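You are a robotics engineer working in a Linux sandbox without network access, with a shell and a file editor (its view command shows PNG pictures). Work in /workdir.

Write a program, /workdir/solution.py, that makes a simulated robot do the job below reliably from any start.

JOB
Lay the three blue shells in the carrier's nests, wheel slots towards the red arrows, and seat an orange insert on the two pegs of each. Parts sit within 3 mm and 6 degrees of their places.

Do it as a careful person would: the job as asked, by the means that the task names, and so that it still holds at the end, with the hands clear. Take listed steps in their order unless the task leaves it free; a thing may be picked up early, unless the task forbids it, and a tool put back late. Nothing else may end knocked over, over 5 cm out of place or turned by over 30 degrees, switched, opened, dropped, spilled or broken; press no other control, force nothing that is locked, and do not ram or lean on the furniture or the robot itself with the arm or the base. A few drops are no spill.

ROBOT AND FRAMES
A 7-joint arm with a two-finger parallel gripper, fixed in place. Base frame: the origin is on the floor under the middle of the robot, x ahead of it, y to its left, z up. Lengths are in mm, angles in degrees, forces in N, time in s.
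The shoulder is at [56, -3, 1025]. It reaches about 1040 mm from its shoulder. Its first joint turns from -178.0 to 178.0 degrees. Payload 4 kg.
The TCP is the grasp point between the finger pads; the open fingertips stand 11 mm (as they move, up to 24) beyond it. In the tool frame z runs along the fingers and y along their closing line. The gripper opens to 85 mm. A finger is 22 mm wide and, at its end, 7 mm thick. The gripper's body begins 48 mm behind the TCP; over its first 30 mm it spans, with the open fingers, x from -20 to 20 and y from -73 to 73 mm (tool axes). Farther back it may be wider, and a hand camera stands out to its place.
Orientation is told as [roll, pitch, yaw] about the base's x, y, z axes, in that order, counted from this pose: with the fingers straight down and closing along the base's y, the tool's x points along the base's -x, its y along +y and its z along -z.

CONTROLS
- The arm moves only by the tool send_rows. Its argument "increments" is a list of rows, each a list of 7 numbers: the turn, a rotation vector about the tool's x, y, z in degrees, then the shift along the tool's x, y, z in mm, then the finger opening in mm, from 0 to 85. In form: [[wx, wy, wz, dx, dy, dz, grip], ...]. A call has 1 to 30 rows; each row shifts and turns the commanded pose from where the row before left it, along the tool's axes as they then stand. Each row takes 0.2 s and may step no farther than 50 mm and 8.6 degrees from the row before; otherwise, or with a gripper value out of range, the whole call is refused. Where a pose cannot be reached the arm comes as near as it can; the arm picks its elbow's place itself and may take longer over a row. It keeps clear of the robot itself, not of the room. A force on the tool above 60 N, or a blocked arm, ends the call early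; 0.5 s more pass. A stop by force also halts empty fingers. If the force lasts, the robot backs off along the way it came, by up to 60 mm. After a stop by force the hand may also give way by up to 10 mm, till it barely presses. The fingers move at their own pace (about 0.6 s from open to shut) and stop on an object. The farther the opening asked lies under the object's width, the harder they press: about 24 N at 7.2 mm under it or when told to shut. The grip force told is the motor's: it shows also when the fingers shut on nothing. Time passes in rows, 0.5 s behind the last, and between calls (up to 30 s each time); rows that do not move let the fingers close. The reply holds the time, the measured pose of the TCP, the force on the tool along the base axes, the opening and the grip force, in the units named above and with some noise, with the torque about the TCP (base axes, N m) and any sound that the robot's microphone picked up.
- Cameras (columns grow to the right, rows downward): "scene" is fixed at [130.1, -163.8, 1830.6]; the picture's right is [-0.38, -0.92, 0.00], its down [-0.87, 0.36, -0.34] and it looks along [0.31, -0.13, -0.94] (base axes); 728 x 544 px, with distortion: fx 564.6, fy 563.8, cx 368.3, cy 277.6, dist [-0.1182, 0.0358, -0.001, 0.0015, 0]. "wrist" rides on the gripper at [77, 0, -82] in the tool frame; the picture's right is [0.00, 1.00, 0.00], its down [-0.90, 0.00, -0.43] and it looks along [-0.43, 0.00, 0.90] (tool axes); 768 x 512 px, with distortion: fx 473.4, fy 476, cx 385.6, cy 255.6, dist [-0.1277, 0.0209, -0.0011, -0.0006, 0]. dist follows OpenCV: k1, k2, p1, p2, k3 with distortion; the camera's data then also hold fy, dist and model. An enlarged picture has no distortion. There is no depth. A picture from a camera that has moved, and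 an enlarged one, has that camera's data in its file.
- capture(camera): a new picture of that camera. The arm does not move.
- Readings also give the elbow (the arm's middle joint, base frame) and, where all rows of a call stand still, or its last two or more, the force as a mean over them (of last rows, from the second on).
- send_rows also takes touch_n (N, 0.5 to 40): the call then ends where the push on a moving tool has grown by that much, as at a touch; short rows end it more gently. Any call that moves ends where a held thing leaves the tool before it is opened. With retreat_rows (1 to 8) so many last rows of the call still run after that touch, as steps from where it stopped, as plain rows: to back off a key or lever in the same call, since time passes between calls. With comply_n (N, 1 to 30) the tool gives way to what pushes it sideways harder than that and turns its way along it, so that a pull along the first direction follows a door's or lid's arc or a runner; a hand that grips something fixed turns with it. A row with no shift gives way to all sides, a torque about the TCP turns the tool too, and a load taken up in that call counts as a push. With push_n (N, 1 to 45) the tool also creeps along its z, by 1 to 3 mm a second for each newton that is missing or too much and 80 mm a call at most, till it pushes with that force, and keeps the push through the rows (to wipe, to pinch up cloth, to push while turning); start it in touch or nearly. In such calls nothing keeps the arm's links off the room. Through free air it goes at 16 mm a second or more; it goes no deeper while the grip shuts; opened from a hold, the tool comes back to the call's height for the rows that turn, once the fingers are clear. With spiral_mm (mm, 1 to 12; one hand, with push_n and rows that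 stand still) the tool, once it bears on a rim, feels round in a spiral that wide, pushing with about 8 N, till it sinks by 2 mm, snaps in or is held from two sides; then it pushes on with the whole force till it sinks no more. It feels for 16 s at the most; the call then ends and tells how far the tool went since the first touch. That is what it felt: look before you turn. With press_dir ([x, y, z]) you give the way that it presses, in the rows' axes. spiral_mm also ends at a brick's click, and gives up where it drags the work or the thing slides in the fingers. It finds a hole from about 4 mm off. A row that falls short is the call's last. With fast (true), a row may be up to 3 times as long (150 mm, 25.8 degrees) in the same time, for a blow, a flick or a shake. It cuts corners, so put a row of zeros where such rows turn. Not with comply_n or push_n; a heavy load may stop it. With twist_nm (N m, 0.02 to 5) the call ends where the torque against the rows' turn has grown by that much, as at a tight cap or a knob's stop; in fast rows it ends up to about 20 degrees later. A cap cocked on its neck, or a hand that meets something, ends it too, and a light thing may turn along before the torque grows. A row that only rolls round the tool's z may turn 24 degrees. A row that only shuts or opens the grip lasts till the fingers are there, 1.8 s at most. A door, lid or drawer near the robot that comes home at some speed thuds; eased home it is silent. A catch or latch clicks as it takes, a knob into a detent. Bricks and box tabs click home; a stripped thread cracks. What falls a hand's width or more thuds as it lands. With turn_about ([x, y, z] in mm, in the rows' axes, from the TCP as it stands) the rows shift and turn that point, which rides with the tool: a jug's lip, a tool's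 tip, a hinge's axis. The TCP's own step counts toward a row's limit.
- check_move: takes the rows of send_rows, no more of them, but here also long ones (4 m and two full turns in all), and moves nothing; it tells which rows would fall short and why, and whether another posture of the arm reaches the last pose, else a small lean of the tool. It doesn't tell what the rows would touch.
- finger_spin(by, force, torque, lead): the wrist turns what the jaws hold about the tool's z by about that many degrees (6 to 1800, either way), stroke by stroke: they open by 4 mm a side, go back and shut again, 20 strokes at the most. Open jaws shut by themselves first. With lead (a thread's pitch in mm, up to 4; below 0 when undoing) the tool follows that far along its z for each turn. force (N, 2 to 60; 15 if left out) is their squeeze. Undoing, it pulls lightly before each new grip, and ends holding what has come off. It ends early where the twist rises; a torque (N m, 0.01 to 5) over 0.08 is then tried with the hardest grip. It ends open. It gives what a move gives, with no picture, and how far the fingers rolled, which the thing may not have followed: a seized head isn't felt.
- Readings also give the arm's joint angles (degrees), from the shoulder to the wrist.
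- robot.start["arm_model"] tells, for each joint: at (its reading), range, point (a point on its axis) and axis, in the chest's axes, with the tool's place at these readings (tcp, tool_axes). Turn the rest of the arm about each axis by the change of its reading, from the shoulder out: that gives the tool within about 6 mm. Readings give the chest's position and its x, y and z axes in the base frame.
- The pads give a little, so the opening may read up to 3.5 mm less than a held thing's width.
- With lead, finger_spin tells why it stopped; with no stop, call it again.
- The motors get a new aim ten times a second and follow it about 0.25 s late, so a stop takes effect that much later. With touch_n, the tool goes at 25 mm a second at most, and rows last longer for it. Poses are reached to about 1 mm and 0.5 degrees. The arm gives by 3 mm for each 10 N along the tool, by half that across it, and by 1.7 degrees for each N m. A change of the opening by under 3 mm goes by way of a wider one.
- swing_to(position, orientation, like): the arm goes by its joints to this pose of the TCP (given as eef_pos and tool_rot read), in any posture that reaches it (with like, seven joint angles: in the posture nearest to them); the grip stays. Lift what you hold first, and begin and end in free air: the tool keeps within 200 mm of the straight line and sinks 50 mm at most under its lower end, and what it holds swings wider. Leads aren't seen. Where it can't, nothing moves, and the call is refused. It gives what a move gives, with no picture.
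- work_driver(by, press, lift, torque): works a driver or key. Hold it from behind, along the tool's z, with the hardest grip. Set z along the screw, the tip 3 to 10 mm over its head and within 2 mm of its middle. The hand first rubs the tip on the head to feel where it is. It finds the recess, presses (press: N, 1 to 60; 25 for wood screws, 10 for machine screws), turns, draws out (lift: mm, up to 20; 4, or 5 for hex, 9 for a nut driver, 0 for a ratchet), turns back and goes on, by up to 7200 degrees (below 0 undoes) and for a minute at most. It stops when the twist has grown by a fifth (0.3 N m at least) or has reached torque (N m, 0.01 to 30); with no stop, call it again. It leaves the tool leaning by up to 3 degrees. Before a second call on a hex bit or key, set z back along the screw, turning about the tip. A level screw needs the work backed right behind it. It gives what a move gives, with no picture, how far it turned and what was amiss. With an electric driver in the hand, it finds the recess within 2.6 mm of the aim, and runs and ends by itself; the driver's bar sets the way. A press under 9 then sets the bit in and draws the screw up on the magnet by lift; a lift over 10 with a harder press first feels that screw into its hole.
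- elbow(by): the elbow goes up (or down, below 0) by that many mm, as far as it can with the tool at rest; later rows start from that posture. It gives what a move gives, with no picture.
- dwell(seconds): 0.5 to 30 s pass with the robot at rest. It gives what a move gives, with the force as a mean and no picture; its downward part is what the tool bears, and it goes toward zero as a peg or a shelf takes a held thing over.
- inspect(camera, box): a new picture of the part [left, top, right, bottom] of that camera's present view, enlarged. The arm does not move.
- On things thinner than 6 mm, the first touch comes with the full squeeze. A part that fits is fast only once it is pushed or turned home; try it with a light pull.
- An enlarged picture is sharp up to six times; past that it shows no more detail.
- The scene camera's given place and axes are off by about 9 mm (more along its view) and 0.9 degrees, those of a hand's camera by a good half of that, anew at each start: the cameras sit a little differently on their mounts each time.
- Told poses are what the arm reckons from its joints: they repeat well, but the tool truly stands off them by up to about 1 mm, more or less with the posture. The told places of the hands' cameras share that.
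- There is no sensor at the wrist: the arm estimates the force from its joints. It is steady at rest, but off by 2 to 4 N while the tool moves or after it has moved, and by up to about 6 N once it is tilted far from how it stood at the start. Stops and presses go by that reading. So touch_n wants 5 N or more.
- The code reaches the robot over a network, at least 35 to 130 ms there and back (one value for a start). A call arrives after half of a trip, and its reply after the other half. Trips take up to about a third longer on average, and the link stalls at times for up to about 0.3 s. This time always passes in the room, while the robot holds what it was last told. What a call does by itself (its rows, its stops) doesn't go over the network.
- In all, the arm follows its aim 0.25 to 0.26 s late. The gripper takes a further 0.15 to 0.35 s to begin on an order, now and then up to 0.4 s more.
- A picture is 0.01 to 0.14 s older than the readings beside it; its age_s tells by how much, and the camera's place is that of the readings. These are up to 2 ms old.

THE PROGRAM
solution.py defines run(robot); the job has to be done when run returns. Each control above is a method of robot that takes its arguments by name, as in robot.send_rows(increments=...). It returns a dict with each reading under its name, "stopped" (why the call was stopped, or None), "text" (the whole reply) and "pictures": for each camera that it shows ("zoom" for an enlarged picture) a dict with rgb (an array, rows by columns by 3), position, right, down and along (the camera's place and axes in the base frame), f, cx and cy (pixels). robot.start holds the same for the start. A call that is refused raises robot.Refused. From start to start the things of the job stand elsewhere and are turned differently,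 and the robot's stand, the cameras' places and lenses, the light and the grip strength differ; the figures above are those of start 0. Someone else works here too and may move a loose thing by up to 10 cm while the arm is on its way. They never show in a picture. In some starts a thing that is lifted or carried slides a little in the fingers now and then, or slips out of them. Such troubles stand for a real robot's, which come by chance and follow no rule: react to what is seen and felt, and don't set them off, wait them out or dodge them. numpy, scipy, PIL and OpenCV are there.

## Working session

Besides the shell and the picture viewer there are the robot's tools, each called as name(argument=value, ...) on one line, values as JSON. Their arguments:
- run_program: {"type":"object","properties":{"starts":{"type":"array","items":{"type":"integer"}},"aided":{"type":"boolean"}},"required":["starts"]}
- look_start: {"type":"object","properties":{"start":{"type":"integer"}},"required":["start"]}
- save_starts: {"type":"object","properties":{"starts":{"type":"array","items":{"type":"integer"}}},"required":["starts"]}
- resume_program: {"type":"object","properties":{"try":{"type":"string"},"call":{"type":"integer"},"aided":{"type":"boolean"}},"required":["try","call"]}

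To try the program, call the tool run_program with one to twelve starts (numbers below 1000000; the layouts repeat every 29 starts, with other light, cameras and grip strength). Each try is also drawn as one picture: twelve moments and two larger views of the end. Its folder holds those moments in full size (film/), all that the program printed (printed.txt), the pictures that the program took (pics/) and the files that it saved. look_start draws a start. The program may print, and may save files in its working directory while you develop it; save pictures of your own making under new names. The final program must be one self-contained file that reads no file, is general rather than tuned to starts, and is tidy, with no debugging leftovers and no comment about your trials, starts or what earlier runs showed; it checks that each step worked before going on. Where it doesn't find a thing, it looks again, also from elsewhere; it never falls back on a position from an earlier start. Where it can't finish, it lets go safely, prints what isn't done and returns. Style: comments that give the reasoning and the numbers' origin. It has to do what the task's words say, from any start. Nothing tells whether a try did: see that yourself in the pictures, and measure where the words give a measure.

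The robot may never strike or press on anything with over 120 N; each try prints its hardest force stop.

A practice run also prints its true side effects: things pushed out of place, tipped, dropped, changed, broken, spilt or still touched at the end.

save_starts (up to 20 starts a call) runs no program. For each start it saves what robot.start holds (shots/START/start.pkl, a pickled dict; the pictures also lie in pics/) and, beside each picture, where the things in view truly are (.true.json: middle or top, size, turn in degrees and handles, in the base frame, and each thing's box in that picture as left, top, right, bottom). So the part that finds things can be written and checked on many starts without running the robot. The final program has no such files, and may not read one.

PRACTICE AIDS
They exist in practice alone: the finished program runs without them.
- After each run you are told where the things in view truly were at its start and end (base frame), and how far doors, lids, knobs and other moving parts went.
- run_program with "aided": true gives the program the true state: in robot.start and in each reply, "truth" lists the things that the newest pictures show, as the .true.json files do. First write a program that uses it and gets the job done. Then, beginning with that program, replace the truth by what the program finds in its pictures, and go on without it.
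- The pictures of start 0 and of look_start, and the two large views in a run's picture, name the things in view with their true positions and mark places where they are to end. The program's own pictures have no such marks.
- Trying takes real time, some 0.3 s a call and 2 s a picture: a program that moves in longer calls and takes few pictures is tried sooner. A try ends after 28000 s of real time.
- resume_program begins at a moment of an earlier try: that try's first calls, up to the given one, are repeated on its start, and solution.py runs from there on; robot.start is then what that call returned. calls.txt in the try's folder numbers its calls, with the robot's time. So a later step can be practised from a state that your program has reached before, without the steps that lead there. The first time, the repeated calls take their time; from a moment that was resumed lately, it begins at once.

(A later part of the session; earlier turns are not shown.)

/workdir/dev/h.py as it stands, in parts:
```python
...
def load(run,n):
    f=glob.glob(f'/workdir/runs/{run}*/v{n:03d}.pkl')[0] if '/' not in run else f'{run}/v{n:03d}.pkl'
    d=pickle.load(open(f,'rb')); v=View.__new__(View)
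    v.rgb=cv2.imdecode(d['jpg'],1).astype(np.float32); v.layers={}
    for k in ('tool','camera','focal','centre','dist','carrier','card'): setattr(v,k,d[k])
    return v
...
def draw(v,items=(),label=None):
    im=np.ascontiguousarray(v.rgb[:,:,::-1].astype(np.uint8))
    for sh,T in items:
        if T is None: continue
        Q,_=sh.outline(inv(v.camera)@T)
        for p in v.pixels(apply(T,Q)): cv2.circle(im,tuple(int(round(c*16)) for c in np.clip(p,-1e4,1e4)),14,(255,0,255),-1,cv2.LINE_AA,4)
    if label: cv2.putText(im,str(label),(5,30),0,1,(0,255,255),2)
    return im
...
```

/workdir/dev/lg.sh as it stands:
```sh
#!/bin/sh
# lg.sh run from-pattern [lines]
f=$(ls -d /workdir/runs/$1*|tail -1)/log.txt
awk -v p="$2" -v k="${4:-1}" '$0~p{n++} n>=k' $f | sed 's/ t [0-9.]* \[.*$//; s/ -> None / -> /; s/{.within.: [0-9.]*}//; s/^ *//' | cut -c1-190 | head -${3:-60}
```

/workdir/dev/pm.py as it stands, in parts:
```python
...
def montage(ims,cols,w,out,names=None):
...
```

```bash
cd /workdir; dev/lg.sh 014_start0 '>> handle_insert' 46 2 | grep -v 'locate' | head -40; cd dev; python3 - <<'E'
from h import *
v=load('014_start0',56); ims=[draw(v),draw(load('014_start0',58)),draw(load('014_start0',68)),draw(load('014_start0',44))]
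montage(ims,2,700,'/tmp/a.png')
E
```

```text
>> handle_insert  (-5.4 225.3 7.3 y-96.6 t20.5,0.3) v48 v47
grip 38.00  -> 38.10 (-18.1 176.7 338.7 y180.0 t3.6,-16.0) op 38.1 F [0.5, 0.2, -0.1]
move (-5.4 225.3 76.0 y83.4 t0.0,0.0) 40  -> (-5.2 226.6 75.6 y83.5 t0.1,0.2) op 38.1 F [0.9, 0.7, -0.4]
move (-5.4 225.3 69.1 y83.4 t0.0,0.0) 15  -> (-5.5 225.4 68.9 y83.6 t-0.0,-0.3) op 38.1 F [0.3, 1.1, -0.6]
fit_insert [v48 v49] [499.8, 149.4, 778.8] -> (-5.5 226.0 6.2 y-96.8 t20.0,-0.5)
>> lay_flat  (-5.5 226.0 6.2 y-96.8 t20.0,-0.5) v47
free_spot  v47 [499.7, 150.0, 777.7] -> [499.7, 254.0, 759.5]
move (-5.5 225.4 76.0 y83.6 t-0.0,-0.3) 15  -> (-5.9 225.4 76.8 y83.6 t-0.0,-0.3) op 38.1 F [-0.1, 0.8, 0.5]
move (-11.5 226.7 76.0 y172.9 t0.0,0.0) 40  -> (-11.0 226.4 75.0 y172.6 t0.1,-0.0) op 38.1 F [-0.2, -0.3, -0.8]
move (-11.5 226.7 54.3 y172.9 t0.0,0.0) 15  -> (-11.9 227.0 54.5 y172.5 t0.1,-0.0) op 38.1 F [-0.9, 0.9, -0.9]
grip 61.98  -> 62.00 (-11.8 227.1 54.6 y173.0 t0.1,-0.0) op 62.0 F [-1.0, 0.4, -0.7]
move (-11.5 226.7 39.3 y172.9 t0.0,0.0) 10  -> (-10.8 226.5 38.9 y172.5 t-0.4,0.2) op 62.0 F [0.1, 0.1, 1.3]
feel (-11.5 226.7 14.3 y172.9 t0.0,0.0) 2  -> 1.01 (-11.8 226.5 15.2 y173.1 t0.0,0.0) op 62.0 F [-0.7, -1.4, 3.3]
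>> take  45.98 57.30
grip 0  -> 53.90 (-11.6 224.3 17.3 y172.7 t-0.1,-0.1) op 53.9 F [-2.3, -4.2, 7.7]
move (-11.6 224.3 76.0 y172.7 t-0.1,-0.1) 15  -> (-11.3 224.3 76.0 y172.8 t0.1,-0.2) op 53.9 F [-1.8, -0.9, 2.6]
move (-5.6 330.0 76.0 y172.9 t0.0,0.0) 25  -> (-5.7 330.2 76.3 y172.9 t0.0,0.3) op 53.9 F [0.9, 0.8, 0.4]
move (-5.6 330.0 33.5 y172.9 t0.0,0.0) 10  -> (-5.7 329.4 32.6 y172.9 t-0.2,0.0) op 53.9 F [-0.5, -0.4, -1.1]
feel (-5.6 330.0 5.5 y172.9 t0.0,0.0) 2  -> 4.00 (-5.2 331.1 9.3 y173.0 t-0.2,-0.1) op 53.7 F [0.2, -0.6, 1.4]
grip 67.30  -> 67.10 (-5.2 331.1 9.3 y173.0 t-0.2,-0.1) op 67.1 F [0.2, -0.3, 0.6]
>> insert_round 
move (-5.2 331.1 76.0 y173.0 t-0.2,-0.1) 15  -> (-5.4 331.0 76.2 y172.9 t-0.2,-0.1) op 67.1 F [0.0, 0.5, -0.2]
move (-16.9 177.0 338.3 y180.0 t3.8,-16.0) 40  -> (-16.7 176.7 337.9 y-179.9 t3.8,-15.9) op 67.1 F [0.7, 0.6, 0.8]
fit_insert [v52] [507.0, 251.3, 774.5] -> (0.3 331.3 -11.2 y-95.2 t0.4,-0.4)
>> handle_insert  (0.3 331.3 -11.2 y-95.2 t0.4,-0.4) v52 v51
grip 38.00  -> 38.10 (-16.6 177.0 337.7 y-179.9 t3.7,-15.9) op 38.1 F [0.5, 0.9, 0.7]
move (0.3 331.3 76.0 y84.8 t0.0,0.0) 40  -> (0.5 331.6 75.5 y84.7 t0.0,0.2) op 38.1 F [0.4, -1.0, 1.4]
move (0.3 331.3 50.6 y84.8 t0.0,0.0) 15  -> (0.1 331.5 51.0 y84.8 t-0.1,-0.3) op 38.1 F [0.3, -0.7, 1.4]
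fit_insert [v52 v53] [505.6, 255.3, 760.3] -> (0.1 332.4 -11.4 y-95.0 t-0.4,0.1)
move (0.1 332.4 20.3 y85.0 t0.0,0.0) 10  -> (0.3 332.6 20.3 y84.8 t0.1,0.1) op 38.1 F [0.9, -1.3, 0.0]
feel (0.1 332.4 10.3 y85.0 t0.0,0.0) 2  -> 1.54 (0.6 332.8 11.7 y85.3 t0.1,-0.0) op 38.1 F [1.0, -1.1, 1.7]
>> take  24.30 29.80
grip 0  -> 28.40 (1.3 332.8 12.8 y85.3 t0.1,-0.1) op 28.4 F [2.4, -0.6, 2.9]
>> seat  (-505.3 76.7 -747.2 y-179.6 t0.1,0.5) 0.00
move (1.3 332.8 76.0 y85.3 t0.1,-0.1) 15  -> (0.8 332.7 74.5 y85.3 t0.1,-0.0) op 28.4 F [0.1, -0.7, 1.3]
move (-25.3 1.1 76.0 y-179.8 t0.1,0.8) 25  -> (-25.6 0.5 75.3 y-179.9 t0.1,0.9) op 28.4 F [0.6, -0.2, -0.3]
move (-25.3 1.1 72.4 y-179.8 t0.1,0.8) 15  -> (-25.0 1.4 72.5 y-179.9 t0.1,0.9) op 28.4 F [0.5, 0.0, -0.1]
move (0.0 2.7 34.7 y-179.3 t-7.5,0.9) 10  -> (0.3 2.9 35.1 y-179.3 t-7.3,0.9) op 28.4 F [-1.3, -0.6, 0.5]
```

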